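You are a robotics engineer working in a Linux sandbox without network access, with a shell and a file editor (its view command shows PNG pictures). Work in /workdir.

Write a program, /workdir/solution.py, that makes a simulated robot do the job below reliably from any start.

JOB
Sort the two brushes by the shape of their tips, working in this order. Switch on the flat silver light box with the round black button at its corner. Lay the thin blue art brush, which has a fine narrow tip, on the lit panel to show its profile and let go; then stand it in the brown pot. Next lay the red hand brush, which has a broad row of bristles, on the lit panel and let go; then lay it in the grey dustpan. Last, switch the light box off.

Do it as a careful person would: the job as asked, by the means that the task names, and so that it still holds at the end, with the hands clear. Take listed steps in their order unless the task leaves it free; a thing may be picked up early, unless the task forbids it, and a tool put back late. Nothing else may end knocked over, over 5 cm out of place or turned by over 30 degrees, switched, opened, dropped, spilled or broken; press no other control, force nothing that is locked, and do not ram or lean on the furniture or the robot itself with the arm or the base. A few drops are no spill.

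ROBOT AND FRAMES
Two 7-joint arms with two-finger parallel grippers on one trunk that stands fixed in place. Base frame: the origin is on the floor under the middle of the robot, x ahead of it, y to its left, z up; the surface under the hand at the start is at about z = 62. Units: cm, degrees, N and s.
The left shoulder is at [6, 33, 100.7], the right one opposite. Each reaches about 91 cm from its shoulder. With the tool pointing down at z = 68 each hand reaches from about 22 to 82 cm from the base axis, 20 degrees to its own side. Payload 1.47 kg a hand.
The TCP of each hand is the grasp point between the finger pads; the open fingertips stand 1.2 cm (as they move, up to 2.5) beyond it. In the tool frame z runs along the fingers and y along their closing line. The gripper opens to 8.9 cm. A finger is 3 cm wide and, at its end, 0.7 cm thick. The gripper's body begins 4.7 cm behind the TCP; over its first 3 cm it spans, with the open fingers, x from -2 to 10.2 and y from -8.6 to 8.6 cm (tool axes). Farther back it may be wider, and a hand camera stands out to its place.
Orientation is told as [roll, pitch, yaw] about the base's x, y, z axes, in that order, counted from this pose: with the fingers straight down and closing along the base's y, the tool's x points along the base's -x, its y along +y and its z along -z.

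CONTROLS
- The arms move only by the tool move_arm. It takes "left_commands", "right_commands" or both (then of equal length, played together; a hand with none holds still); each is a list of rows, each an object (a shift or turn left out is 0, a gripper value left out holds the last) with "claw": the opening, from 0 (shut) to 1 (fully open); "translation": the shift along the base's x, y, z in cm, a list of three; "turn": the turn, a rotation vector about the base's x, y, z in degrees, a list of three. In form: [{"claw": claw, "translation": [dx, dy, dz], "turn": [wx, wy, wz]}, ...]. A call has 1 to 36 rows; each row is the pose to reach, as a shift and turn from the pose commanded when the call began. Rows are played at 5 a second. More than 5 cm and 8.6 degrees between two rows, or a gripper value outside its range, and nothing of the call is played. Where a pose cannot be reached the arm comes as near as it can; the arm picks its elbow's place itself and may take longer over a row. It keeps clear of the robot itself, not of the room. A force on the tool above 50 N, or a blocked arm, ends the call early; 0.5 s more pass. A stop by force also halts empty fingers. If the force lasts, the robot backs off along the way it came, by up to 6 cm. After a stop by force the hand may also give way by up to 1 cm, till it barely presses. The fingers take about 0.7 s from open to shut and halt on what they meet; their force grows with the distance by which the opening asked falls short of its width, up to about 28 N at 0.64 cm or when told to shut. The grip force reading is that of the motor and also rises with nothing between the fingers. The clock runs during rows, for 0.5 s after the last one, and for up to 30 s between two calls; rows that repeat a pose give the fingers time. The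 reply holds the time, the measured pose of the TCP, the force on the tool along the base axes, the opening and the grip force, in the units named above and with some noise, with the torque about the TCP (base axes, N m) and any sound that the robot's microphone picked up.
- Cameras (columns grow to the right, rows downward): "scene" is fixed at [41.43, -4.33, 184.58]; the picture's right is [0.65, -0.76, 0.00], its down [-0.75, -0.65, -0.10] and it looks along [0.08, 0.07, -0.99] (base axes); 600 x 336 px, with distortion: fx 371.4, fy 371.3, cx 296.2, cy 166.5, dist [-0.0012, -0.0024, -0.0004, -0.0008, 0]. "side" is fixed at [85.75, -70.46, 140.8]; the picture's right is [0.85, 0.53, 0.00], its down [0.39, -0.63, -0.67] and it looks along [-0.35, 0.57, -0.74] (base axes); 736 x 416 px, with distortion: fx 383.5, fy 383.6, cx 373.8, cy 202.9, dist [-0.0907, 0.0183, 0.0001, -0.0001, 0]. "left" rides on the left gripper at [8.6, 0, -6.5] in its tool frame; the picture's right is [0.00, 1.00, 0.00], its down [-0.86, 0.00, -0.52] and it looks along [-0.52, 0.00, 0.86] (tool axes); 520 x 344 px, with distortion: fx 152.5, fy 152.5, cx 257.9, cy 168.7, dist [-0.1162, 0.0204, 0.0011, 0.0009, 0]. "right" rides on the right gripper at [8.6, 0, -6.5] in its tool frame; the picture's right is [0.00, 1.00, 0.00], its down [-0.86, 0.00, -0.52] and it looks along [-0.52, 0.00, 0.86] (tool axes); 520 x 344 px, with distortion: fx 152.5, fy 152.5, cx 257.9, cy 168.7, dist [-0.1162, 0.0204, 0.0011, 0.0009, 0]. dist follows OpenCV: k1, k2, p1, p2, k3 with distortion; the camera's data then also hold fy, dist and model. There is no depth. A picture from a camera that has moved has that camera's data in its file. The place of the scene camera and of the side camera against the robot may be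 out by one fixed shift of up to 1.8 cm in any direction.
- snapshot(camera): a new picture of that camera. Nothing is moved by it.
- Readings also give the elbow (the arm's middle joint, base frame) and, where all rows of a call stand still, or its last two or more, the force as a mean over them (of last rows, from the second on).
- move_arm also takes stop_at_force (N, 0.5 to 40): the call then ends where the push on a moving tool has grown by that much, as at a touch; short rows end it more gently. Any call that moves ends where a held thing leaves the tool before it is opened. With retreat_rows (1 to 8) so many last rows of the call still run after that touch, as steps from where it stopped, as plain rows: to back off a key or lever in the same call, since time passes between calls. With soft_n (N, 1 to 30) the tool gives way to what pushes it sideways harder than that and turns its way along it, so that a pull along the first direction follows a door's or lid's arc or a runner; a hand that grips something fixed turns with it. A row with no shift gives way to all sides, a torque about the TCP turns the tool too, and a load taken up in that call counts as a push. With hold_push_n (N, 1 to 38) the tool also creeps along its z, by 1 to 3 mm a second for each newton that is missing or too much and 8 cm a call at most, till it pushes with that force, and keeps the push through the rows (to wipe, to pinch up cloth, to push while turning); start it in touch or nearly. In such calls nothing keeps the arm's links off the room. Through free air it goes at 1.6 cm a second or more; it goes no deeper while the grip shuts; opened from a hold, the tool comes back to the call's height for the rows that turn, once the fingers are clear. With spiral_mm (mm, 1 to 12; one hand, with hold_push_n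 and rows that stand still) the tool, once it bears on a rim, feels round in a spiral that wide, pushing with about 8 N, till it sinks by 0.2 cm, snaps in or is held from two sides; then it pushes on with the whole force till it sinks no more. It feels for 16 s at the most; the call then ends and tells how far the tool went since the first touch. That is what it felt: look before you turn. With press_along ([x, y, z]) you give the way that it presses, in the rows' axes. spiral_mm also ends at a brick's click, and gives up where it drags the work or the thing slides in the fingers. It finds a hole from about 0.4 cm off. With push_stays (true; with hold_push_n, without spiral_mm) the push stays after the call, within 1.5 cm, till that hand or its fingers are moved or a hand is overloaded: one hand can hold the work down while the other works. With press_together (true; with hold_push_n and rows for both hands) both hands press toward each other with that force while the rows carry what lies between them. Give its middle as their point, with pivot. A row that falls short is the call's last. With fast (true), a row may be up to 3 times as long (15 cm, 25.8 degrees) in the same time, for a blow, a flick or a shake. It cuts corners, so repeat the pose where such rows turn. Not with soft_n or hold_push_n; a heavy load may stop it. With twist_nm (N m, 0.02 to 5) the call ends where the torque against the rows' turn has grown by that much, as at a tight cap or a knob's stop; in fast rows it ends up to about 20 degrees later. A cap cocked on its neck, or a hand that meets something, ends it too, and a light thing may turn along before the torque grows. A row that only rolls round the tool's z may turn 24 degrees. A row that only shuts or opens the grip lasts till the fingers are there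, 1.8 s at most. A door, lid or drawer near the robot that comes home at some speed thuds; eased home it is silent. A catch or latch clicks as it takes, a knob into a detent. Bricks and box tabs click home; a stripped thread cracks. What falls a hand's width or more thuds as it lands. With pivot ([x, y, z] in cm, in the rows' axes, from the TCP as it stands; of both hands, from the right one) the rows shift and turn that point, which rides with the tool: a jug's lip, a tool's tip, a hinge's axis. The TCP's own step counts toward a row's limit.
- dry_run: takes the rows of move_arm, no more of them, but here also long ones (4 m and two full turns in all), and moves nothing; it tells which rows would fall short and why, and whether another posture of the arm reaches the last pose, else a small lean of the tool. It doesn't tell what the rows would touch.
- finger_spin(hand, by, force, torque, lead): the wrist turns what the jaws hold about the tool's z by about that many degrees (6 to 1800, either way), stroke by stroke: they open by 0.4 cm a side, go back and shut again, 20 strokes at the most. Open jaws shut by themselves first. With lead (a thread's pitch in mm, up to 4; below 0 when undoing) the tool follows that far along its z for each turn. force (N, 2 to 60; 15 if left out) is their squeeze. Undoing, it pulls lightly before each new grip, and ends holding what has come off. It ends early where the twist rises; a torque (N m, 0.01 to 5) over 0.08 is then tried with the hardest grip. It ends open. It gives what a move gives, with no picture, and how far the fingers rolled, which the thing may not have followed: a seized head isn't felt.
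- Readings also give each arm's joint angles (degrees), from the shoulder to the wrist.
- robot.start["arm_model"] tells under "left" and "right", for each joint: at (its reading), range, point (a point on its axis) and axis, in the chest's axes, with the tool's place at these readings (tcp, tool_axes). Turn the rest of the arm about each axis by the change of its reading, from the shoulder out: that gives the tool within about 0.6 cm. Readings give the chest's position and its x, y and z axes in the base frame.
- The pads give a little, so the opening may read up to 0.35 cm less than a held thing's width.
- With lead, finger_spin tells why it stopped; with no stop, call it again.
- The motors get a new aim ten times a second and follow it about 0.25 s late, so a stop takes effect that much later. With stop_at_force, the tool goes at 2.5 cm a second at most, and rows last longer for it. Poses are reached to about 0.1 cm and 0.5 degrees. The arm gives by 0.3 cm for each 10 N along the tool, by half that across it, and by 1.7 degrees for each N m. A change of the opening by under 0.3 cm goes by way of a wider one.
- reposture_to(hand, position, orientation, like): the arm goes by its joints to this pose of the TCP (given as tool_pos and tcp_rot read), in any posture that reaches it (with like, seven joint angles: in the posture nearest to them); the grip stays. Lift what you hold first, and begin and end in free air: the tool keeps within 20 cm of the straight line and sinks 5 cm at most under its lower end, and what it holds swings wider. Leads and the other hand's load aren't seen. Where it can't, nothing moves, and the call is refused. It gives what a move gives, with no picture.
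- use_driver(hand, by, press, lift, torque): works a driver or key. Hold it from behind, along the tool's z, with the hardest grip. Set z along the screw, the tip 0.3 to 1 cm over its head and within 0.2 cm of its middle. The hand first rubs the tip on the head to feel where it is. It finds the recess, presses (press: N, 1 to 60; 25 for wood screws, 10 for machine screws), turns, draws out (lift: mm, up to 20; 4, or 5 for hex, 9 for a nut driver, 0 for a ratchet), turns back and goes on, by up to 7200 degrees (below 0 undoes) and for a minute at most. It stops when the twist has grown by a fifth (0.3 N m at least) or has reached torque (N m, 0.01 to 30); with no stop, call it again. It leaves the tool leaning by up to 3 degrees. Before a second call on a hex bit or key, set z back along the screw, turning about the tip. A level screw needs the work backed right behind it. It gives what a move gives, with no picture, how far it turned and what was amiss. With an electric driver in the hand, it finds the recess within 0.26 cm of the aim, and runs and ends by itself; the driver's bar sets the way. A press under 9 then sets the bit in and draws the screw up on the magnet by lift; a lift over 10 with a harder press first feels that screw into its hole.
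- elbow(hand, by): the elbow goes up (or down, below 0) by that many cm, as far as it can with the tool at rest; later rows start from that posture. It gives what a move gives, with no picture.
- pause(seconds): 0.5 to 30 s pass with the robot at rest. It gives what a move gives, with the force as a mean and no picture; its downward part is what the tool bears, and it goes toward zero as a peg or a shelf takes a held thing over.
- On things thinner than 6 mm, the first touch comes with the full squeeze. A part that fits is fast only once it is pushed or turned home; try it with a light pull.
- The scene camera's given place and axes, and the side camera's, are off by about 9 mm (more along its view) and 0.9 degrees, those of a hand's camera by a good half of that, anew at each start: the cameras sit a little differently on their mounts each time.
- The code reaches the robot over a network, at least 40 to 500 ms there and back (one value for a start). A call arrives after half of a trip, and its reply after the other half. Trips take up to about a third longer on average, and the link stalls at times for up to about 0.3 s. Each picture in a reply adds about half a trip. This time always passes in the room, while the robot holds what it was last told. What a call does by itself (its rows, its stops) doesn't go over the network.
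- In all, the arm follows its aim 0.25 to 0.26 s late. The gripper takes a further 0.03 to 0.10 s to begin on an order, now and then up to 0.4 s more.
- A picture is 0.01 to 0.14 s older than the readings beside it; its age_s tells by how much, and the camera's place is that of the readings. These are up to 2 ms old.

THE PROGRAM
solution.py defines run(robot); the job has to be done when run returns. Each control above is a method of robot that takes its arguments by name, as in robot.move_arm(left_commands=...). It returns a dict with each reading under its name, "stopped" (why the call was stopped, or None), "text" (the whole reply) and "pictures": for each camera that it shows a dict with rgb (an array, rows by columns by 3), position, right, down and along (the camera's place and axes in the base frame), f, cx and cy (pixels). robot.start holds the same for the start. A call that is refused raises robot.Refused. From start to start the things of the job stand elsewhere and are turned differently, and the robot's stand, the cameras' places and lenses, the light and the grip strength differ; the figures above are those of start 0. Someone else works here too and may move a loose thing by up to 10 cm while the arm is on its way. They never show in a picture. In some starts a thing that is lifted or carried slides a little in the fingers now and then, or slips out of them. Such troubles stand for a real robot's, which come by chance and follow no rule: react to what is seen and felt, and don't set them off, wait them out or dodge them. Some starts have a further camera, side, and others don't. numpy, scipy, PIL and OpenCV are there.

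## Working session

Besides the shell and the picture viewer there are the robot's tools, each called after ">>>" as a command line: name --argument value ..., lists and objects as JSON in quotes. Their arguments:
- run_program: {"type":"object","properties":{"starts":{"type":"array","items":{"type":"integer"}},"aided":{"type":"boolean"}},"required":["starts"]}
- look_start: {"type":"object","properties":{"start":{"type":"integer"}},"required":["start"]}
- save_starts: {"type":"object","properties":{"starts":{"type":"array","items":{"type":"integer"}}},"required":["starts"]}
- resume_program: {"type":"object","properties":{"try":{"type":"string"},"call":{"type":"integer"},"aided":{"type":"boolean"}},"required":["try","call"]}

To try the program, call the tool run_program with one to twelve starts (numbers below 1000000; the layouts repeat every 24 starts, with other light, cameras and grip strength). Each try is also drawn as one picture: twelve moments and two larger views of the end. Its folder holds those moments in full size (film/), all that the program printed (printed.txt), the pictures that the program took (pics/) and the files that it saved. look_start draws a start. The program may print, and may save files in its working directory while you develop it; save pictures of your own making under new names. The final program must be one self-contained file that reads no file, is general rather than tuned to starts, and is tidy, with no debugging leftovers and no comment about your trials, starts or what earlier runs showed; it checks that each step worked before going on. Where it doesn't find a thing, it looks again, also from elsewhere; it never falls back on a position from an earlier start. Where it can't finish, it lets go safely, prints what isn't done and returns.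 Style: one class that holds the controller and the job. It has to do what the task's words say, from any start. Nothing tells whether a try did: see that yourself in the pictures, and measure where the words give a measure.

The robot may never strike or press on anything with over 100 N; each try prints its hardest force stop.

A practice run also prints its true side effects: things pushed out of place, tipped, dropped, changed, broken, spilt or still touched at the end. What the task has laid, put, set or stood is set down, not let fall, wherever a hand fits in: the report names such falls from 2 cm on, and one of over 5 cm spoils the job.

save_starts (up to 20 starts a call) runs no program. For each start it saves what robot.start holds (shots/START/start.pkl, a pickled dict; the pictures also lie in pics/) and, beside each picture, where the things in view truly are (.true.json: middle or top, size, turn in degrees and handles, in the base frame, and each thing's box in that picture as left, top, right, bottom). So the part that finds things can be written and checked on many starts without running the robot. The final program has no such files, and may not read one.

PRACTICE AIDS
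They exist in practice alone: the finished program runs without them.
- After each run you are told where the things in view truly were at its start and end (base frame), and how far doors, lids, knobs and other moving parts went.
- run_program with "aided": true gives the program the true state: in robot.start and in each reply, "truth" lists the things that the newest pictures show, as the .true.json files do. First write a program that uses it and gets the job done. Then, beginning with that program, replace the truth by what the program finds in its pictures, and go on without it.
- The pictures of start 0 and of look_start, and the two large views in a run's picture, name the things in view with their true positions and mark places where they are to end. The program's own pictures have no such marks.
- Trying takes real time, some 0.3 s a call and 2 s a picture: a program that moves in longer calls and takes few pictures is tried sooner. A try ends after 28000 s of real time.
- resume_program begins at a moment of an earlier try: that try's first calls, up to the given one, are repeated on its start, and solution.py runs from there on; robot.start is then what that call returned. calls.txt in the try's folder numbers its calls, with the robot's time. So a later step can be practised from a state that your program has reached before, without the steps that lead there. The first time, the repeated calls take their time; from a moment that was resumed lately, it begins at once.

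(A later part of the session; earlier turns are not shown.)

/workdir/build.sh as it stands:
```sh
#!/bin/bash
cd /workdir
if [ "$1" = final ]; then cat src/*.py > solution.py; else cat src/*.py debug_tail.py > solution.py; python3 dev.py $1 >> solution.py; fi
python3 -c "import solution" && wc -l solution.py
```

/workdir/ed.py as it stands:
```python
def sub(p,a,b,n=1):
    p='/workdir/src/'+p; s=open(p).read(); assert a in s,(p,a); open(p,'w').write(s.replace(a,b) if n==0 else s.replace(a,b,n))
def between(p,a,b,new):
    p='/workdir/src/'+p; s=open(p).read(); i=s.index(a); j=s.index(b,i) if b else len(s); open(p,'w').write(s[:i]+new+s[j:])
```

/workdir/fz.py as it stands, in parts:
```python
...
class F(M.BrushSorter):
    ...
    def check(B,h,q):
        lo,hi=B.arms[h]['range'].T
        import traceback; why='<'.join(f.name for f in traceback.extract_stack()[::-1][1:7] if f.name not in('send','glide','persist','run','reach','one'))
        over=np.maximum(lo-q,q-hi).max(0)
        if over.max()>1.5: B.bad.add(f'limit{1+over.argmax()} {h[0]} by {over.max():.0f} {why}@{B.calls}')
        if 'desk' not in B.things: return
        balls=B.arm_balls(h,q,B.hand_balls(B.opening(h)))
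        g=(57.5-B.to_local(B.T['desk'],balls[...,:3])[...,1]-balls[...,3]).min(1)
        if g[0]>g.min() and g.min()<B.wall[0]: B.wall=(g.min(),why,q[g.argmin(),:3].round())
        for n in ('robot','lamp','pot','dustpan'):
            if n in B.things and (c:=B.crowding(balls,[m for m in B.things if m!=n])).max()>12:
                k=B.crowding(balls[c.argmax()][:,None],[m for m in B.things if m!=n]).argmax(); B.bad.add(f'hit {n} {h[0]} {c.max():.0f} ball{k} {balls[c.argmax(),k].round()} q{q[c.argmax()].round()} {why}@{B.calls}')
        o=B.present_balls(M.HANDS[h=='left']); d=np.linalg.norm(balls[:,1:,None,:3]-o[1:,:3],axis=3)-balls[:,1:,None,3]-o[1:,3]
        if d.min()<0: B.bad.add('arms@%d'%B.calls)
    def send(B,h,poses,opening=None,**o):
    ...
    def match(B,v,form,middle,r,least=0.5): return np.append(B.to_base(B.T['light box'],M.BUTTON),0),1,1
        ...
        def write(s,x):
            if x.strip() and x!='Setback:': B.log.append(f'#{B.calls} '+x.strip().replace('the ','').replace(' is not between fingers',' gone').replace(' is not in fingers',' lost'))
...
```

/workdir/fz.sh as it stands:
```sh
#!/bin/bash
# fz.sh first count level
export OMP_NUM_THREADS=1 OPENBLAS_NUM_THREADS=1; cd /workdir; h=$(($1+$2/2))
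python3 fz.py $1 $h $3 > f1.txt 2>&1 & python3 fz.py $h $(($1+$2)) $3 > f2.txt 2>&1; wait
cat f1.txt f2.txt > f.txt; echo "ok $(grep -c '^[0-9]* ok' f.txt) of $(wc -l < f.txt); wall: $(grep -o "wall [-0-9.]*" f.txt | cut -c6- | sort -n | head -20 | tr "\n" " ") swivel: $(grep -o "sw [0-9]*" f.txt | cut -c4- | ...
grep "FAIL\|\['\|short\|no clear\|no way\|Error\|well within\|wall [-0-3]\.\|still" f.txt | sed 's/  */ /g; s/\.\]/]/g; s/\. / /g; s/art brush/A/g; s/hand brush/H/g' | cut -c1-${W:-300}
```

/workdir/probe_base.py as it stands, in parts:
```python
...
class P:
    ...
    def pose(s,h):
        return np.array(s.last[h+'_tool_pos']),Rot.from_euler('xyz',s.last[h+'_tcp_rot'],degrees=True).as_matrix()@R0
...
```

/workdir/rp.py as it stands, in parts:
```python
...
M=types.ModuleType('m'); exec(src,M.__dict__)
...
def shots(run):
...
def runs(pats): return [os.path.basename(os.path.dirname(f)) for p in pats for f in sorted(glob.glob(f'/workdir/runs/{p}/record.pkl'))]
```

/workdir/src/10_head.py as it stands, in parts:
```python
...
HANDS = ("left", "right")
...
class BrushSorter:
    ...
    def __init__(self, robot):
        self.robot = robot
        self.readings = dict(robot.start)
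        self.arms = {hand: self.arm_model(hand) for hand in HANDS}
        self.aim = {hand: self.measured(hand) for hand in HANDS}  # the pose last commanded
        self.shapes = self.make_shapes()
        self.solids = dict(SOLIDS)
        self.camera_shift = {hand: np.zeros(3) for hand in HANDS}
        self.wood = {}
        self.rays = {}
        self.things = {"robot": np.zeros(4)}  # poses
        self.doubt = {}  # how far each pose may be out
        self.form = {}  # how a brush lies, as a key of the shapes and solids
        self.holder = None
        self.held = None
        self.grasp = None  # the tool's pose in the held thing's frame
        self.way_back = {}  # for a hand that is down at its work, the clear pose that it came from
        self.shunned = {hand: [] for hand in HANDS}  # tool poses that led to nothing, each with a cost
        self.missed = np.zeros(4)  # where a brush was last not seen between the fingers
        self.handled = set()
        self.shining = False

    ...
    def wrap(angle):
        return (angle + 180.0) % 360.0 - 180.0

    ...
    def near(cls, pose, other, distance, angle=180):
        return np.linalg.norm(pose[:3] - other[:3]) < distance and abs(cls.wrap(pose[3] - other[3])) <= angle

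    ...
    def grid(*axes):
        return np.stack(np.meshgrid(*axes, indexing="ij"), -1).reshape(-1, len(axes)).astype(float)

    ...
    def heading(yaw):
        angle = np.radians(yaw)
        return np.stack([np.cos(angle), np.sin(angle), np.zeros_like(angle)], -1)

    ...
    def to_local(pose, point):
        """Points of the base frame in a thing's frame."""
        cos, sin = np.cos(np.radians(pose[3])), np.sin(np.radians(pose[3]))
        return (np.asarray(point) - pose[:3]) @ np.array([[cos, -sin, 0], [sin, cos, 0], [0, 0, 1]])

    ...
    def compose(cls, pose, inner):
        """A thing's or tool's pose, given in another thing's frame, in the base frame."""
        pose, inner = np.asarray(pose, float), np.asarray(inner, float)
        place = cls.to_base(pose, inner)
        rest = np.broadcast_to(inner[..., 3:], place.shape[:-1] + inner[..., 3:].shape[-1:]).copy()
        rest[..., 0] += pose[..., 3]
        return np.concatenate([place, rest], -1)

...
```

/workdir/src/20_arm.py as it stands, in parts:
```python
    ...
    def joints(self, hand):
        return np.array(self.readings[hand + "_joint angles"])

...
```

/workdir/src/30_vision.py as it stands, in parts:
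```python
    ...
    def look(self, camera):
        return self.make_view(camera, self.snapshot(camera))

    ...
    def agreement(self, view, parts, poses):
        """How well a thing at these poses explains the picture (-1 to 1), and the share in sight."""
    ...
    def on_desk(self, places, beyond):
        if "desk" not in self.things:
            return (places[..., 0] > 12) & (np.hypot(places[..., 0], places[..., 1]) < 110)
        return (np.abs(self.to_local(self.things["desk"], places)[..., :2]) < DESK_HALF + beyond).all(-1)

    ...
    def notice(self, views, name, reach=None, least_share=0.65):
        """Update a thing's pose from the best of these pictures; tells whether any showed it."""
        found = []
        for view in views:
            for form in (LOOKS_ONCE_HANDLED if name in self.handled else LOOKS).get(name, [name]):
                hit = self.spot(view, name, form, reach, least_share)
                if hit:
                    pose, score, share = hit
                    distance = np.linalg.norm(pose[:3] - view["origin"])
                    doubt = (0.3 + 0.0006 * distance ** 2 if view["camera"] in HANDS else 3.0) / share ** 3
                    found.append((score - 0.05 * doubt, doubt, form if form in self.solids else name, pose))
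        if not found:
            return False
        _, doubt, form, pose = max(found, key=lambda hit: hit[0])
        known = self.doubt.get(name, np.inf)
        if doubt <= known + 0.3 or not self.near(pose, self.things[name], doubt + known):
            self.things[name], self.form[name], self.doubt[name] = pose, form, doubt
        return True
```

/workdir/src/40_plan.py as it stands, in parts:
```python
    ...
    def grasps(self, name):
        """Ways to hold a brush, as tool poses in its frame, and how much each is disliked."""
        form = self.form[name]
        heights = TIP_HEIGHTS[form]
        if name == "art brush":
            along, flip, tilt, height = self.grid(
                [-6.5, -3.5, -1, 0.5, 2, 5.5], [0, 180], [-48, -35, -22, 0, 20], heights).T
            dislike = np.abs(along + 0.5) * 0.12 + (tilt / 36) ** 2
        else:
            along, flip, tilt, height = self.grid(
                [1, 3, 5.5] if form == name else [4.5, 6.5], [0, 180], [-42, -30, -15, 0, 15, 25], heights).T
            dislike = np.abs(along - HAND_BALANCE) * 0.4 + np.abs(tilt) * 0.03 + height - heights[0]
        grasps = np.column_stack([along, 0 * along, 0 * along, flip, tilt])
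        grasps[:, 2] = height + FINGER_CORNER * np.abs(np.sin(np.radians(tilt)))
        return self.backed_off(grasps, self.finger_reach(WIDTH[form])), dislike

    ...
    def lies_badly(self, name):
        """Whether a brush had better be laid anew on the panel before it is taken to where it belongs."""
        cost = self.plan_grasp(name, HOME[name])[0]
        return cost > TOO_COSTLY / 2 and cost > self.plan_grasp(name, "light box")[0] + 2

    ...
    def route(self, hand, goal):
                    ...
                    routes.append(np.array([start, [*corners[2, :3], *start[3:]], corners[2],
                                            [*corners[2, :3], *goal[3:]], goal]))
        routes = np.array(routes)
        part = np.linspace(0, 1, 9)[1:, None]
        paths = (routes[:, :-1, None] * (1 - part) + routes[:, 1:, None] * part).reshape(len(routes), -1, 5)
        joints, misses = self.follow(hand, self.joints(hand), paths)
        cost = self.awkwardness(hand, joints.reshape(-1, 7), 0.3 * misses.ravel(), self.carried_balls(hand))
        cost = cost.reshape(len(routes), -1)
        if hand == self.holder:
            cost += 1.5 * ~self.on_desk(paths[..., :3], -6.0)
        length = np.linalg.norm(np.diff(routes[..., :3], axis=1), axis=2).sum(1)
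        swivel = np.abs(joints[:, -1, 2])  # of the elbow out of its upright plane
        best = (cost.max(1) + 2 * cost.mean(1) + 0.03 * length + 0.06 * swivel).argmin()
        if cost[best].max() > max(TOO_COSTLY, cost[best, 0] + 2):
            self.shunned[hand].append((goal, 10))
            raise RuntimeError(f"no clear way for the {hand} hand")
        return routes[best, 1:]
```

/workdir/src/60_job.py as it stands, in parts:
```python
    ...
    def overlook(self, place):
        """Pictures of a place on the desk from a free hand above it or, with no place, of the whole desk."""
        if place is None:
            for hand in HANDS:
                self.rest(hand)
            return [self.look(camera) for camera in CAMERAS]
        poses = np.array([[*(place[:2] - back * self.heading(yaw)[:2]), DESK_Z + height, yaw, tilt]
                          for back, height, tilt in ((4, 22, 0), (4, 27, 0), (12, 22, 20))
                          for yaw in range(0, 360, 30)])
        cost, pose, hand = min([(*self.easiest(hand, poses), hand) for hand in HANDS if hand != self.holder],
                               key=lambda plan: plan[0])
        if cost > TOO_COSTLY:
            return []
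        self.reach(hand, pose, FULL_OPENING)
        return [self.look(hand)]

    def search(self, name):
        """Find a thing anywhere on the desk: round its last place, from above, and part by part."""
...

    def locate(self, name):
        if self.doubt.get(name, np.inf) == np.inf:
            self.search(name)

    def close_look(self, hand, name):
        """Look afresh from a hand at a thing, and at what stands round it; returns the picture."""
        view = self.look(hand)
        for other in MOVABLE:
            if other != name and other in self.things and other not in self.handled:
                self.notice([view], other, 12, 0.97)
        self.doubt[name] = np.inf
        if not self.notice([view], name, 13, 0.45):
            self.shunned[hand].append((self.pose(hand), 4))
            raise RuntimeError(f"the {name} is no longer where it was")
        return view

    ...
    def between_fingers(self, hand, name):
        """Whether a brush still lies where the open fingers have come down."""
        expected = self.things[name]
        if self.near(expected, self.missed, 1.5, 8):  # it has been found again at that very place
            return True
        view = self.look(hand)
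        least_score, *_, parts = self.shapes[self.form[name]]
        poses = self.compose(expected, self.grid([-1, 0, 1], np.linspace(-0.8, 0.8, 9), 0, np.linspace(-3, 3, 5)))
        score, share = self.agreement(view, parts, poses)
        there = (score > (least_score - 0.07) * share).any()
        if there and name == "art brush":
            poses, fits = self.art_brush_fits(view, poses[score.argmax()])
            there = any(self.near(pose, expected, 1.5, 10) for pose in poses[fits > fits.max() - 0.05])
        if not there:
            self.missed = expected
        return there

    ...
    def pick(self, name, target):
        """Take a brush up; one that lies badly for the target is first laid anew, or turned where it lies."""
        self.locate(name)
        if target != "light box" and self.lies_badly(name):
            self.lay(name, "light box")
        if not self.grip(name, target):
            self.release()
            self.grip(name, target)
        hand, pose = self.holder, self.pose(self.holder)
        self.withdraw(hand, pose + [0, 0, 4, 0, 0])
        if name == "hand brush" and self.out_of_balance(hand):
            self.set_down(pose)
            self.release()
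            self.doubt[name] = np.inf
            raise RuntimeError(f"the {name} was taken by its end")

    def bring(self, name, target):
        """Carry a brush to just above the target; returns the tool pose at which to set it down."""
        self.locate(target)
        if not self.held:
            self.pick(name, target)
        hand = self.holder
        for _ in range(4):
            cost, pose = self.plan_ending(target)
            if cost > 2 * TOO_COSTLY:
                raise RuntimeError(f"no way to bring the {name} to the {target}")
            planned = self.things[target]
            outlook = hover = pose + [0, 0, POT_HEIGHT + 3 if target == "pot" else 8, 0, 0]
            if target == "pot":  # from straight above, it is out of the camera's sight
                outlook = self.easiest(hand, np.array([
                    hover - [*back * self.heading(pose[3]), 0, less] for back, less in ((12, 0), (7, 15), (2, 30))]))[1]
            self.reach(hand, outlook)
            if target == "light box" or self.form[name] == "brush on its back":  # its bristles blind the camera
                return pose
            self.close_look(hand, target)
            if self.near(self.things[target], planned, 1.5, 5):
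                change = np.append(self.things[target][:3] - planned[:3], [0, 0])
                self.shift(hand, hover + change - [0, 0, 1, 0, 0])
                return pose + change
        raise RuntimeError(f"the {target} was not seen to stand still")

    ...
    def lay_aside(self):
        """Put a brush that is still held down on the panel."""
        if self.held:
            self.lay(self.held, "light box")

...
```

View /workdir/runs/024_start76/film.png

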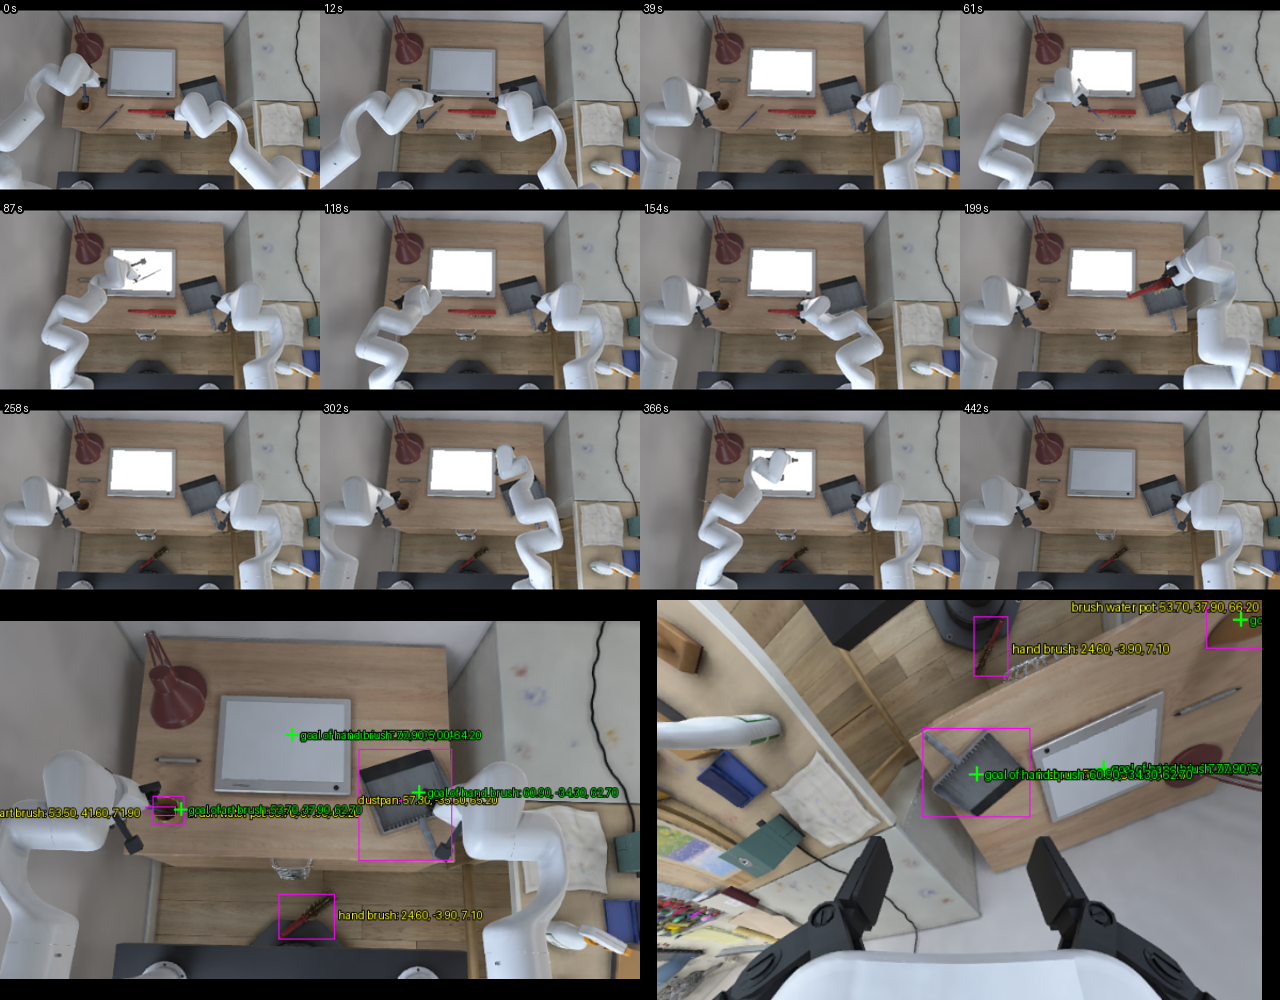

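```bash
cd /workdir && cat mm.py | head -30; python3 mm.py 2 024_start76:76,87 023_start71:72; grep -A4 "^#72" runs/023_start71/printed.txt | cut -c1-150; grep -h -B3 -A3 "plan_ending \['dustpan" runs/024*/printed.txt runs/023*/printed.txt | grep "dustpan: " | cut -c1-100 | head -0; cat > t14.py <<'EOF'
from rp import *
for run in runs(sys.argv[1:]):
    for e in shots(run):
        if 'bring' not in e['why'] or e['state']['held']!='hand brush': continue
        B,v,p=e['make'](); P=B.things['dustpan']; least,*_,parts=B.shapes['dustpan']
        poses=B.compose(P,B.grid(np.linspace(-2,2,9),np.linspace(-2,2,9),0,np.linspace(-4,4,5))); s,sh=B.agreement(v,parts,poses); i=s.argmax()
        per=[B.agreement(v,[pt],poses[i:i+1]) for pt in parts]
        hit=B.match(v,'dustpan',P,13,0.45); o=B.pose(e['camera'])
        print(run,e['call'],f'rel {B.wrap(o[3]-P[3]):4.0f} tilt {o[4]:3.0f} s {s[i]:.2f} sh {sh[i]:.2f}',' '.join(f'{a[0]:.2f}/{b[0]:.2f}' for a,b in per),None if not hit else B.to_local(P,hit[0][:3])[:2])
EOF
OMP_NUM_THREADS=1 python3 t14.py '02[2-4]*' '01[67]*' 2>&1 | tail -45
```

```text
# montage by run:call
import sys; from rp import *; from mont import mont
ims=[];labs=[]
for a in sys.argv[2:]:
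    run,calls=a.split(':'); calls=[int(c) for c in calls.split(',')]
    for e in shots(run):
        if e['call'] in calls: ims.append(cv2.resize(cv2.imread(e['file']),(520,344))); labs.append(f"{run[4:]} #{e['call']} {e['camera']}")
cv2.imwrite('v/a.jpg',mont(ims,int(sys.argv[1]),labs),[1,88])
#72 snap right
   pot: False [45.8 51.4 62.   0. ]  d0.7 sc [0] 
   dustpan: False [ 62.8 -27.5  62.    0.6]  dinf sc [0] 
Setback: the dustpan is no longer where it was
#73 move r t200 p[56.27, -22.21, 109.65] r[0.7, -12.8, 110.4] F[-0.3, -0.4, -2.3] w3.58 q[15, 11, -10, 83, 14, 91, 74] 
022_start64 76 rel   70 tilt  -0 s 0.55 sh 0.63 0.13/0.13 0.44/0.44 0.70/0.72 0.89/0.89 0.50/0.50 0.90/1.00 0.45/1.00 [0.1 0.3]
022_start65 65 rel   70 tilt  -0 s 0.64 sh 0.73 0.13/0.13 0.82/0.82 0.84/0.89 1.00/1.00 0.50/0.50 1.00/1.00 0.27/1.00 [ 0.7 -0.2]
022_start67 74 rel  -60 tilt   0 s 0.40 sh 0.60 0.20/0.20 0.56/0.56 -0.02/0.61 0.64/0.67 0.50/0.50 0.97/1.00 1.00/1.00 [-0.4 -3.1]
022_start67 76 rel  -60 tilt   0 s 0.53 sh 0.66 0.27/0.27 0.67/0.67 0.26/0.71 0.78/0.78 0.50/0.50 1.00/1.00 1.00/1.00 [-0. -0.]
023_start66 75 rel   70 tilt  15 s 0.38 sh 0.49 0.00/0.00 0.11/0.11 0.51/0.52 0.78/0.78 0.50/0.50 0.99/1.00 -0.14/1.00 [ 0.4 -0.3]
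023_start68 102 rel   71 tilt   0 s 0.64 sh 0.75 0.13/0.13 0.89/0.89 0.93/0.94 0.90/1.00 0.21/0.50 1.00/1.00 0.33/1.00 [ 0.5 -0.6]
023_start69 100 rel  -70 tilt  -0 s 0.62 sh 0.63 0.13/0.13 0.56/0.56 0.69/0.73 0.84/0.84 0.50/0.50 0.99/1.00 1.00/1.00 [-0.3 -0.5]
023_start70 76 rel  -60 tilt -42 s 0.56 sh 0.59 0.20/0.20 0.44/0.44 0.51/0.56 0.62/0.62 0.65/0.75 1.00/1.00 1.00/1.00 [-0.   1.1]
023_start71 72 rel   70 tilt  15 s 0.05 sh 0.49 0.00/0.00 0.11/0.11 0.41/0.50 0.79/0.79 -0.50/0.50 -0.93/1.00 -0.23/1.00 [ 0.4 -4.5]
023_start71 82 rel  -60 tilt  15 s 0.50 sh 0.52 0.00/0.00 0.33/0.33 0.49/0.56 0.78/0.78 0.50/0.50 1.00/1.00 0.88/0.88 [ 0.3 -0. ]
023_start72 80 rel   70 tilt  -0 s 0.62 sh 0.70 0.13/0.13 0.78/0.78 0.82/0.83 0.96/1.00 0.43/0.50 1.00/1.00 0.31/1.00 [ 0.4 -0.4]
023_start73 85 rel   70 tilt  15 s 0.46 sh 0.54 0.00/0.00 0.24/0.24 0.59/0.59 0.89/0.89 0.50/0.50 1.00/1.00 0.22/1.00 [ 0.4 -0.2]
024_start74 75 rel -110 tilt -15 s 0.81 sh 0.82 0.15/0.15 0.88/0.89 1.00/1.00 0.98/1.00 0.98/1.00 1.00/1.00 1.00/1.00 [-0.2  0.4]
024_start75 72 rel -110 tilt -15 s 0.85 sh 0.88 0.27/0.40 1.00/1.00 1.00/1.00 1.00/1.00 1.00/1.00 1.00/1.00 1.00/1.00 [0.6 1.4]
024_start75 74 rel -110 tilt -15 s 0.86 sh 0.88 0.28/0.39 1.00/1.00 1.00/1.00 1.00/1.00 1.00/1.00 1.00/1.00 1.00/1.00 [-0.  -0.7]
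024_start76 76 rel   70 tilt  25 s 0.34 sh 0.39 0.07/0.07 0.22/0.22 0.32/0.32 0.44/0.44 0.50/0.50 0.77/0.77 0.43/0.88 None
024_start76 87 rel  -70 tilt  25 s 0.36 sh 0.36 0.07/0.07 0.11/0.11 0.28/0.28 0.33/0.33 0.50/0.50 0.83/0.83 0.88/0.88 None
024_start77 69 rel   60 tilt -30 s 0.52 sh 0.58 0.30/0.30 0.44/0.44 0.31/0.50 0.67/0.67 0.56/0.56 1.00/1.00 1.00/1.00 [-0.5 -0.1]
024_start78 77 rel -109 tilt  -0 s 0.84 sh 0.85 0.24/0.27 1.00/1.00 0.96/1.00 1.00/1.00 1.00/1.00 1.00/1.00 1.00/1.00 [0.1 0.6]
024_start79 79 rel -110 tilt -15 s 0.83 sh 0.85 0.16/0.24 1.00/1.00 1.00/1.00 1.00/1.00 0.98/1.00 1.00/1.00 1.00/1.00 [ 0.6 -0.5]
024_start80 73 rel  -50 tilt -30 s 0.62 sh 0.62 0.40/0.40 0.44/0.44 0.60/0.61 0.64/0.64 0.50/0.50 1.00/1.00 1.00/1.00 [-0.   0.2]
024_start81 98 rel   50 tilt -15 s 0.55 sh 0.64 0.60/0.60 0.44/0.44 0.25/0.56 0.57/0.57 0.50/0.50 1.00/1.00 1.00/1.00 [-0.5  1. ]
Traceback (most recent call last):
  File "/workdir/t14.py", line 3, in <module>
    for e in shots(run):
             ~~~~~^^^^^
  File "/workdir/rp.py", line 16, in shots
    for k in ('scene','left','right'): B0.make_view(k,pic(f'/workdir/runs/{run}/pics/000_{k}.png'))
                                                      ~~~^^^^^^^^^^^^^^^^^^^^^^^^^^^^^^^^^^^^^^^^^
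  File "/workdir/rp.py", line 11, in pic
    j=json.load(open(f[:-4]+'.json')); j['rgb']=cv2.imread(f)[...,::-1].copy(); return j
                ~~~~^^^^^^^^^^^^^^^^
FileNotFoundError: [Errno 2] No such file or directory: '/workdir/runs/016_start10/pics/000_scene.json'
```

View /workdir/v/a.jpg

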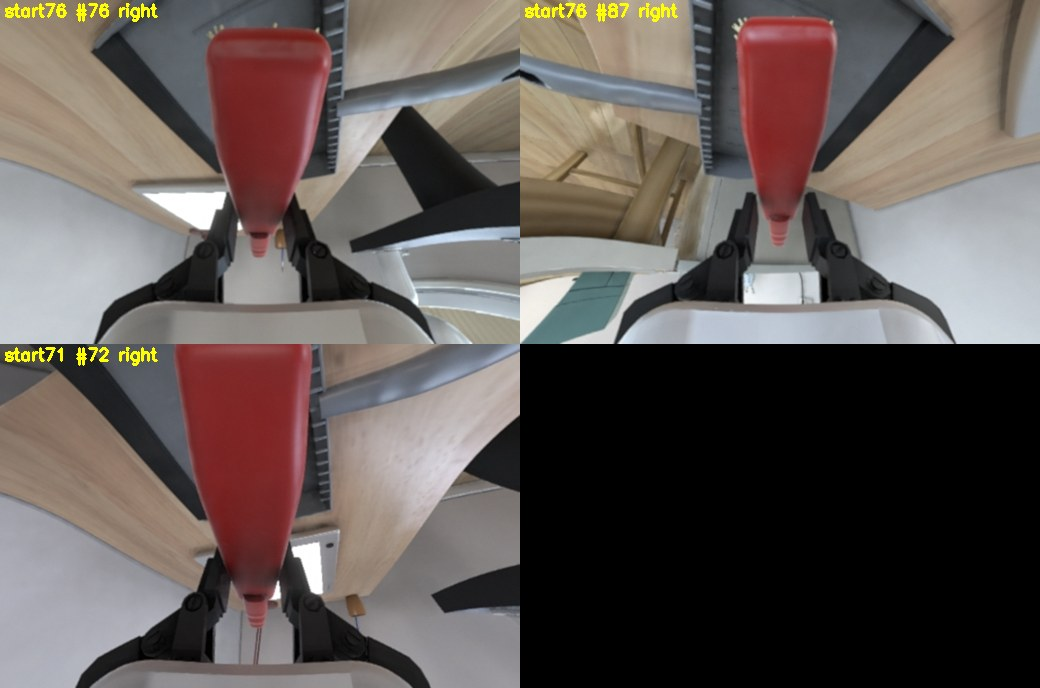

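```bash
cd /workdir && for r in 023_start71 022_start67; do awk '/snap/{n=$1" "$3} /dustpan: True/{print n, $0}' runs/$r/printed.txt | cut -c1-130; echo; done; python3 - <<'EOF'
import re,glob
# largest jump of each estimate per run
for f in sorted(glob.glob('/workdir/runs/02[2-4]*/printed.txt')):
    out=[]
    for name in ('dustpan','pot'):
        P=[]
        for l in open(f):
            m=re.match(r'#(\d+) snap (\w+)',l)
            if m: call=m[1]
            m=re.match(rf'   {name}: True \[(.*?)\]',l)
            if m: P.append((call,[float(x) for x in m[1].split()]))
        import numpy as np
        A=np.array([p[1][:2] for p in P]); med=np.median(A,0); d=np.linalg.norm(A-med,axis=1)
        out.append(f'{name} {d.max():.1f}@{P[d.argmax()][0]}')
    print(f.split('/')[-2],*out)
EOF
```

```text
#3 right    dustpan: True [ 63.  -32.7  62.    0.9]  d1.5 sc [0, (0.75, 0.8), (1.0, 1.0)] 
#10 right    dustpan: True [ 62.8 -27.5  62.    0.6]  d3.0 sc [(0.97, 1.0), (0.94, 1.0), (0.94, 1.0)] 
#77 left    dustpan: True [ 62.9 -32.7  62.   -0.8]  d1.0 sc [(0.95, 1.0)] 
#82 right    dustpan: True [ 63.2 -32.8  62.    2.7]  d4.1 sc [(0.51, 0.51)] 
#87 right    dustpan: True [ 63.1 -32.8  62.    1.3]  d0.7 sc [(0.77, 1.0)] 
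#87 right    dustpan: True [ 63.1 -32.8  62.    1.4]  d0.7 sc [(0.77, 1.0)] 

#3 right    dustpan: True [ 78.1 -37.9  62.  167.5]  d3.0 sc [(0.96, 1.0), (0.88, 1.0), (0.95, 0.99)] 
#9 right    dustpan: True [ 78.1 -37.9  62.  167.5]  d3.0 sc [(0.96, 1.0), (0.91, 1.0), (0.94, 1.0)] 
#74 right    dustpan: True [ 79.2 -35.   62.  166.6]  d3.6 sc [(0.45, 0.56)] 
#76 right    dustpan: True [ 79.2 -34.9  62.  165.6]  d2.3 sc [(0.53, 0.65)] 
#81 right    dustpan: True [ 79.3 -34.8  62.  165.9]  d0.7 sc [(0.6, 1.0)] 
#81 right    dustpan: True [ 79.3 -34.8  62.  165.9]  d0.7 sc [(0.6, 1.0)] 

022_start64 dustpan 0.5@81 pot 0.8@49
022_start65 dustpan 0.5@3 pot 1.3@38
022_start66 dustpan 0.0@3 pot 0.0@3
022_start67 dustpan 3.1@3 pot 0.5@48
023_start66 dustpan 0.5@3 pot 1.4@3
023_start68 dustpan 0.4@13 pot 0.2@71
023_start69 dustpan 0.7@3 pot 1.9@53
023_start70 dustpan 0.8@76 pot 2.0@3
023_start71 dustpan 5.3@10 pot 1.1@49
023_start72 dustpan 0.4@3 pot 0.6@3
023_start73 dustpan 0.3@3 pot 0.8@56
023_start74 dustpan 0.1@3 pot 0.0@3
024_start74 dustpan 0.4@3 pot 0.5@3
024_start75 dustpan 2.1@3 pot 0.4@47
024_start76 dustpan 0.7@82 pot 1.4@3
024_start77 dustpan 0.6@3 pot 0.8@47
024_start78 dustpan 3.2@3 pot 0.7@50
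024_start79 dustpan 2.0@3 pot 0.9@49
024_start80 dustpan 0.4@78 pot 3.2@10
024_start81 dustpan 1.1@98 pot 1.2@74
```

```bash
cd /workdir && cat > t14.py <<'EOF'
from rp import *
rng=np.random.default_rng(0)
for run in runs(sys.argv[1:]):
    E=list(shots(run))
    for e in E:
        if 'bring' not in e['why'] or e['state']['held']!='hand brush': continue
        B,v,p=e['make'](); P=E[-1]['state']['things']['dustpan']
        if run=='024_start76': P=B.things['dustpan']
        o=B.pose(e['camera']); out=[]
        for k in range(3):
            Q=P+[*(rng.uniform(0,10)*B.heading(rng.uniform(0,360))),0]
            hit=B.match(v,'dustpan',Q,13,0.3)
            out.append('None' if not hit else f'{B.to_local(P,hit[0][:3])[:2]} {B.wrap(hit[0][3]-P[3]):.0f} {hit[1]:.2f}/{hit[2]:.2f}')
        print(run,e['call'],f'rel {B.wrap(o[3]-P[3]):4.0f} tilt {o[4]:3.0f}',' | '.join(out))
EOF
OMP_NUM_THREADS=1 python3 t14.py '02[2-4]*' 2>&1 | tail -45
```

```text
022_start64 76 rel   70 tilt  -0 [ 0.3 -0.7] -1 0.56/0.61 | [ 0.3 -0.7] -1 0.56/0.61 | [ 0.4 -0.6] -1 0.56/0.61
022_start65 65 rel   69 tilt  -0 [ 0.1 -0.1] -1 0.66/0.73 | [ 0.1 -0. ] -1 0.66/0.73 | [ 0.2 -0. ] -1 0.66/0.73
022_start67 74 rel  -59 tilt   0 [0.  0.3] 0 0.46/0.57 | [-0.   0.5] -0 0.46/0.57 | [-0.   0.3] 0 0.46/0.56
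022_start67 76 rel  -59 tilt   0 [0.  0.1] -0 0.53/0.65 | [-0.   0.1] -0 0.53/0.65 | [-0.   0.1] -0 0.53/0.65
023_start66 75 rel   69 tilt  15 [ 0.1 -0.1] -1 0.38/0.50 | [0. 0.] -1 0.37/0.49 | [ 0.  -0.1] -1 0.37/0.49
023_start68 102 rel   69 tilt   0 [ 0.  -0.1] -1 0.63/0.74 | [ 0.  -0.1] -1 0.64/0.74 | [ 0.  -0.1] -1 0.64/0.74
023_start69 100 rel  -70 tilt  -0 [ 0.1 -0.1] 1 0.64/0.65 | [ 0.1 -0.1] 1 0.64/0.65 | [ 0.1 -0. ] 1 0.64/0.65
023_start70 76 rel  -60 tilt -42 [0.2 0.5] -0 0.57/0.59 | [0.3 0.4] -0 0.57/0.59 | [0.3 0.5] -0 0.57/0.59
023_start71 72 rel   69 tilt  15 [0.2 1.1] -2 0.35/0.47 | [0.2 0.6] 0 0.39/0.44 | [0.3 0.7] -0 0.39/0.45
023_start71 82 rel  -62 tilt  15 [ 0.1 -0. ] 1 0.51/0.51 | [ 0.1 -0. ] 1 0.51/0.51 | [0.1 0. ] 1 0.51/0.51
023_start72 80 rel   70 tilt  -0 [0.  0.1] -0 0.62/0.70 | [0.  0.1] -0 0.62/0.70 | [0.  0.1] -0 0.62/0.70
023_start73 85 rel   69 tilt  15 [ 0.1 -0.3] -1 0.49/0.59 | [ 0.1 -0.3] -1 0.49/0.58 | [ 0.1 -0.4] -1 0.50/0.58
024_start74 75 rel -109 tilt -15 [ 0.1 -0. ] 0 0.83/0.83 | [ 0.1 -0. ] 0 0.83/0.83 | [ 0.1 -0. ] 0 0.83/0.83
024_start75 72 rel -111 tilt -15 [0.2 0.2] -1 0.84/0.88 | [0.1 0.3] -1 0.84/0.88 | [0.1 0.4] -1 0.86/0.87
024_start75 74 rel -112 tilt -15 [ 0.2 -0.2] 0 0.87/0.87 | [ 0.2 -0.2] 0 0.87/0.87 | [ 0.2 -0.3] 0 0.87/0.87
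024_start76 76 rel   70 tilt  25 [-0.  -0.2] -0 0.39/0.43 | [-0.1 -0.4] 0 0.39/0.42 | [-0.  -0.3] -0 0.39/0.43
024_start76 87 rel  -70 tilt  25 [-0.1  0.2] 2 0.36/0.36 | [-0.1  0.2] 2 0.36/0.36 | [-0.1  0.1] 2 0.36/0.36
024_start77 69 rel   61 tilt -30 [0.  0.2] 1 0.55/0.60 | [0.  0.1] 1 0.55/0.60 | [0.1 0.1] 1 0.55/0.60
024_start78 77 rel -109 tilt  -0 [ 0.2 -0.3] 1 0.85/0.85 | [ 0.3 -0.3] 1 0.85/0.85 | [ 0.2 -0.3] 1 0.85/0.85
024_start79 79 rel -110 tilt -15 [ 0.3 -0.1] -0 0.84/0.84 | [ 0.3 -0.1] -0 0.84/0.84 | [ 0.3 -0.1] -0 0.84/0.84
024_start80 73 rel  -50 tilt -30 [-0.2  0.4] 2 0.62/0.62 | [-0.3  0.5] 2 0.61/0.61 | [-0.3  0.5] 2 0.61/0.61
024_start81 98 rel   51 tilt -15 [-0.7  0.9] -0 0.55/0.63 | [-0.7  0.9] -0 0.55/0.63 | [-0.7  0.9] -0 0.55/0.63
```

```bash
cd /workdir && python3 - <<'EOF'
from ed import *
sub('30_vision.py','in HANDS else 3.0) / share ** 3','in HANDS else 4.5) / share ** 3')
sub('60_job.py','''        if not self.notice([view], name, 13, 0.45):
''','''        if not self.notice([view], name, 13, 0.25 if name == "dustpan" else 0.45):
            self.missed = self.things[name]
''')
sub('60_job.py','''    def locate(self, name):
        if self.doubt.get(name, np.inf) == np.inf:
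            self.search(name)
''','''    def locate(self, name, doubt=99.0):
        """Search for a thing, with empty hands, unless its place is known this well."""
        if self.doubt.get(name, np.inf) > doubt:
            self.lay_aside()
            self.search(name)

    def overlooked(self, name):
        """Whether a thing has been found again just where a close look missed it."""
        return self.near(self.things[name], self.missed, 1.5, 8)
''')
sub('60_job.py','''        expected = self.things[name]
        if self.near(expected, self.missed, 1.5, 8):  # it has been found again at that very place
            return True
        view = self.look(hand)
''','''        if self.overlooked(name):
            return True
        expected, view = self.things[name], self.look(hand)
''')
sub('60_job.py','''for hand in HANDS if hand != self.holder],
                               key=lambda plan: plan[0])''','''for hand in HANDS], key=lambda plan: plan[0])''')
sub('60_job.py','''        self.locate(name)
        if target != "light box" and self.lies_badly(name):''','''        self.locate(name)
        self.locate(target, 2.5)
        if target != "light box" and self.lies_badly(name):''')
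sub('60_job.py','''            if target == "light box" or self.form[name] == "brush on its back":  # its bristles blind the camera
                return pose
            self.close_look(hand, target)
''','''            if target == "light box" or self.form[name] == "brush on its back":  # its bristles blind the camera
                return pose
            if not self.overlooked(target):
                self.close_look(hand, target)
''')
sub('10_head.py','# where a brush was last not seen between the fingers','# where a close look last failed to show a thing')
sub('40_plan.py','''        if hand == self.holder:
            cost += 1.5 * ~self.on_desk(paths[..., :3], -6.0)
        length = np.linalg.norm(np.diff(routes[..., :3], axis=1), axis=2).sum(1)
        swivel = np.abs(joints[:, -1, 2])  # of the elbow out of its upright plane
        best = (cost.max(1) + 2 * cost.mean(1) + 0.03 * length + 0.06 * swivel).argmin()
''','''        effort = 0.03 * np.linalg.norm(np.diff(routes[..., :3], axis=1), axis=2).sum(1)
        effort += 0.06 * np.abs(joints[:, -1, 2])  # the elbow's swing out of its upright plane
        if hand == self.holder:  # a load is carried low, and over the desk
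            effort += 0.1 * routes[..., 2].max(1) + 4.5 * (~self.on_desk(paths[..., :3], -6.0)).mean(1)
        best = (cost.max(1) + 2 * cost.mean(1) + effort).argmin()
''')
EOF
cat fz1.txt; cat f1.txt f2.txt > f0.txt; wc -l f0.txt; grep -c "^[0-9]* ok" f0.txt; grep "FAIL\|\['\|short\|no clear\|no way\|Error\|well within\|still\|wall [-0-2]\." f0.txt | sed 's/  */ /g; s/\.\]/]/g; s/\. / /g; s/art brush/A/g; s/hand brush/H/g' | cut -c1-400
```

```text
66 f0.txt
65
203 ok wall 1.9 ('travel<approach<grip', array([-19., 24., -9])) calls 109 sw 26 el 3 re 2/0 DROP [58 22 64 85] A; #40 A lost; DROP [45 42 62 79] A; #53 A lost 25s
209 ok wall 2.3 ('travel<rest<approach', array([ 38., -20., -31])) calls 98 sw 27 el 5 re 1/0 DROP [62 -7 64 83] A; #25 A lost 18s
223 ok wall 13.3 calls 109 sw 44 el 6 re 1/0 ['arms@70'] DROP [ 46 20 62 237] A; #26 A lost; DROP [ 49 25 62 251] A; #35 A lost 18s
307 ok wall 1.1 ('reposture_to<unswivel<survey', array([108., -37., -78])) calls 157 sw 44 el 7 re 1/0 DROP [50 25 62 39] A; #43 A lost; MOVE art [75 6 64 89]; #64 A gone; MOVE art [ 82 -2 64 163]; #93 A gone 50s
314 ok wall 1.3 ('travel<approach<grip', array([-3., 41., -8])) calls 143 sw 27 el 9 re 0/0 DROP [62 39 62 36] A; #44 A lost; MOVE art [ 70 -12 64 73]; #77 A gone 20s
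331 FAIL wall 12.4 calls 58 sw 28 el 2 re 1/0 DROP [ 54 14 62 266] A; #39 A lost; #41 no way to take A; #43 no way to take A; #45 no way to take A; #47 no way to take A; #49 no way to take A; #58 Not done: stand A in pot; lay H on lit panel; lay H in dustpan 13s
332 ok wall 1.1 ('reposture_to<unswivel<survey', array([116., -25., -87])) calls 114 sw 33 el 2 re 2/0 MOVE art [ 43 8 62 272]; #24 A gone; MOVE art [ 50 12 62 290]; #33 A gone; DROP [ 64 -0 64 -300] brush on its back; #90 H lost 18s
```

```bash
cd /workdir && pkill -f fz.py; python3 - <<'EOF'
from ed import *
sub('40_plan.py','''            effort += 0.1 * routes[..., 2].max(1) + 4.5 * (~self.on_desk(paths[..., :3], -6.0)).mean(1)
''','''            effort += 0.1 * routes[..., 2].max(1)
            cost += 1.5 * ~self.on_desk(paths[..., :3], -6.0)
''')
s=open('fz.py').read()
s=s.replace("if d.min()<0: B.bad.add('arms@%d'%B.calls)","if d.min()<0: B.bad.add(f'arms@{B.calls} {d.min():.1f} {h[0]} {why} {B.pose(h).round()} {B.pose(M.HANDS[h==\"left\"]).round()} balls {np.unravel_index(d.argmin(),d.shape)}')")
open('fz.py','w').write(s)
EOF
./build.sh; OMP_NUM_THREADS=1 python3 fz.py 223 224 2; (nohup ./fz.sh 400 200 2 > fz1.txt 2>&1 &)
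```

```text
1406 solution.py
223 ok wall 13.3  calls 109 sw 44 el 6 re 1/0 ['arms@70 -2.2 r travel<rest<approach [35. 32. 82. 44. 56.] [ 45.  33. 110.  27.  -0.] balls (np.int64(9), np.int64(32), np.int64(43))'] DROP [ 46.  20.  62. 237.] art brush; #26 art brush lost; DROP [ 49.  25.  62. 251.] art brush; #35 art brush lost 17s
```

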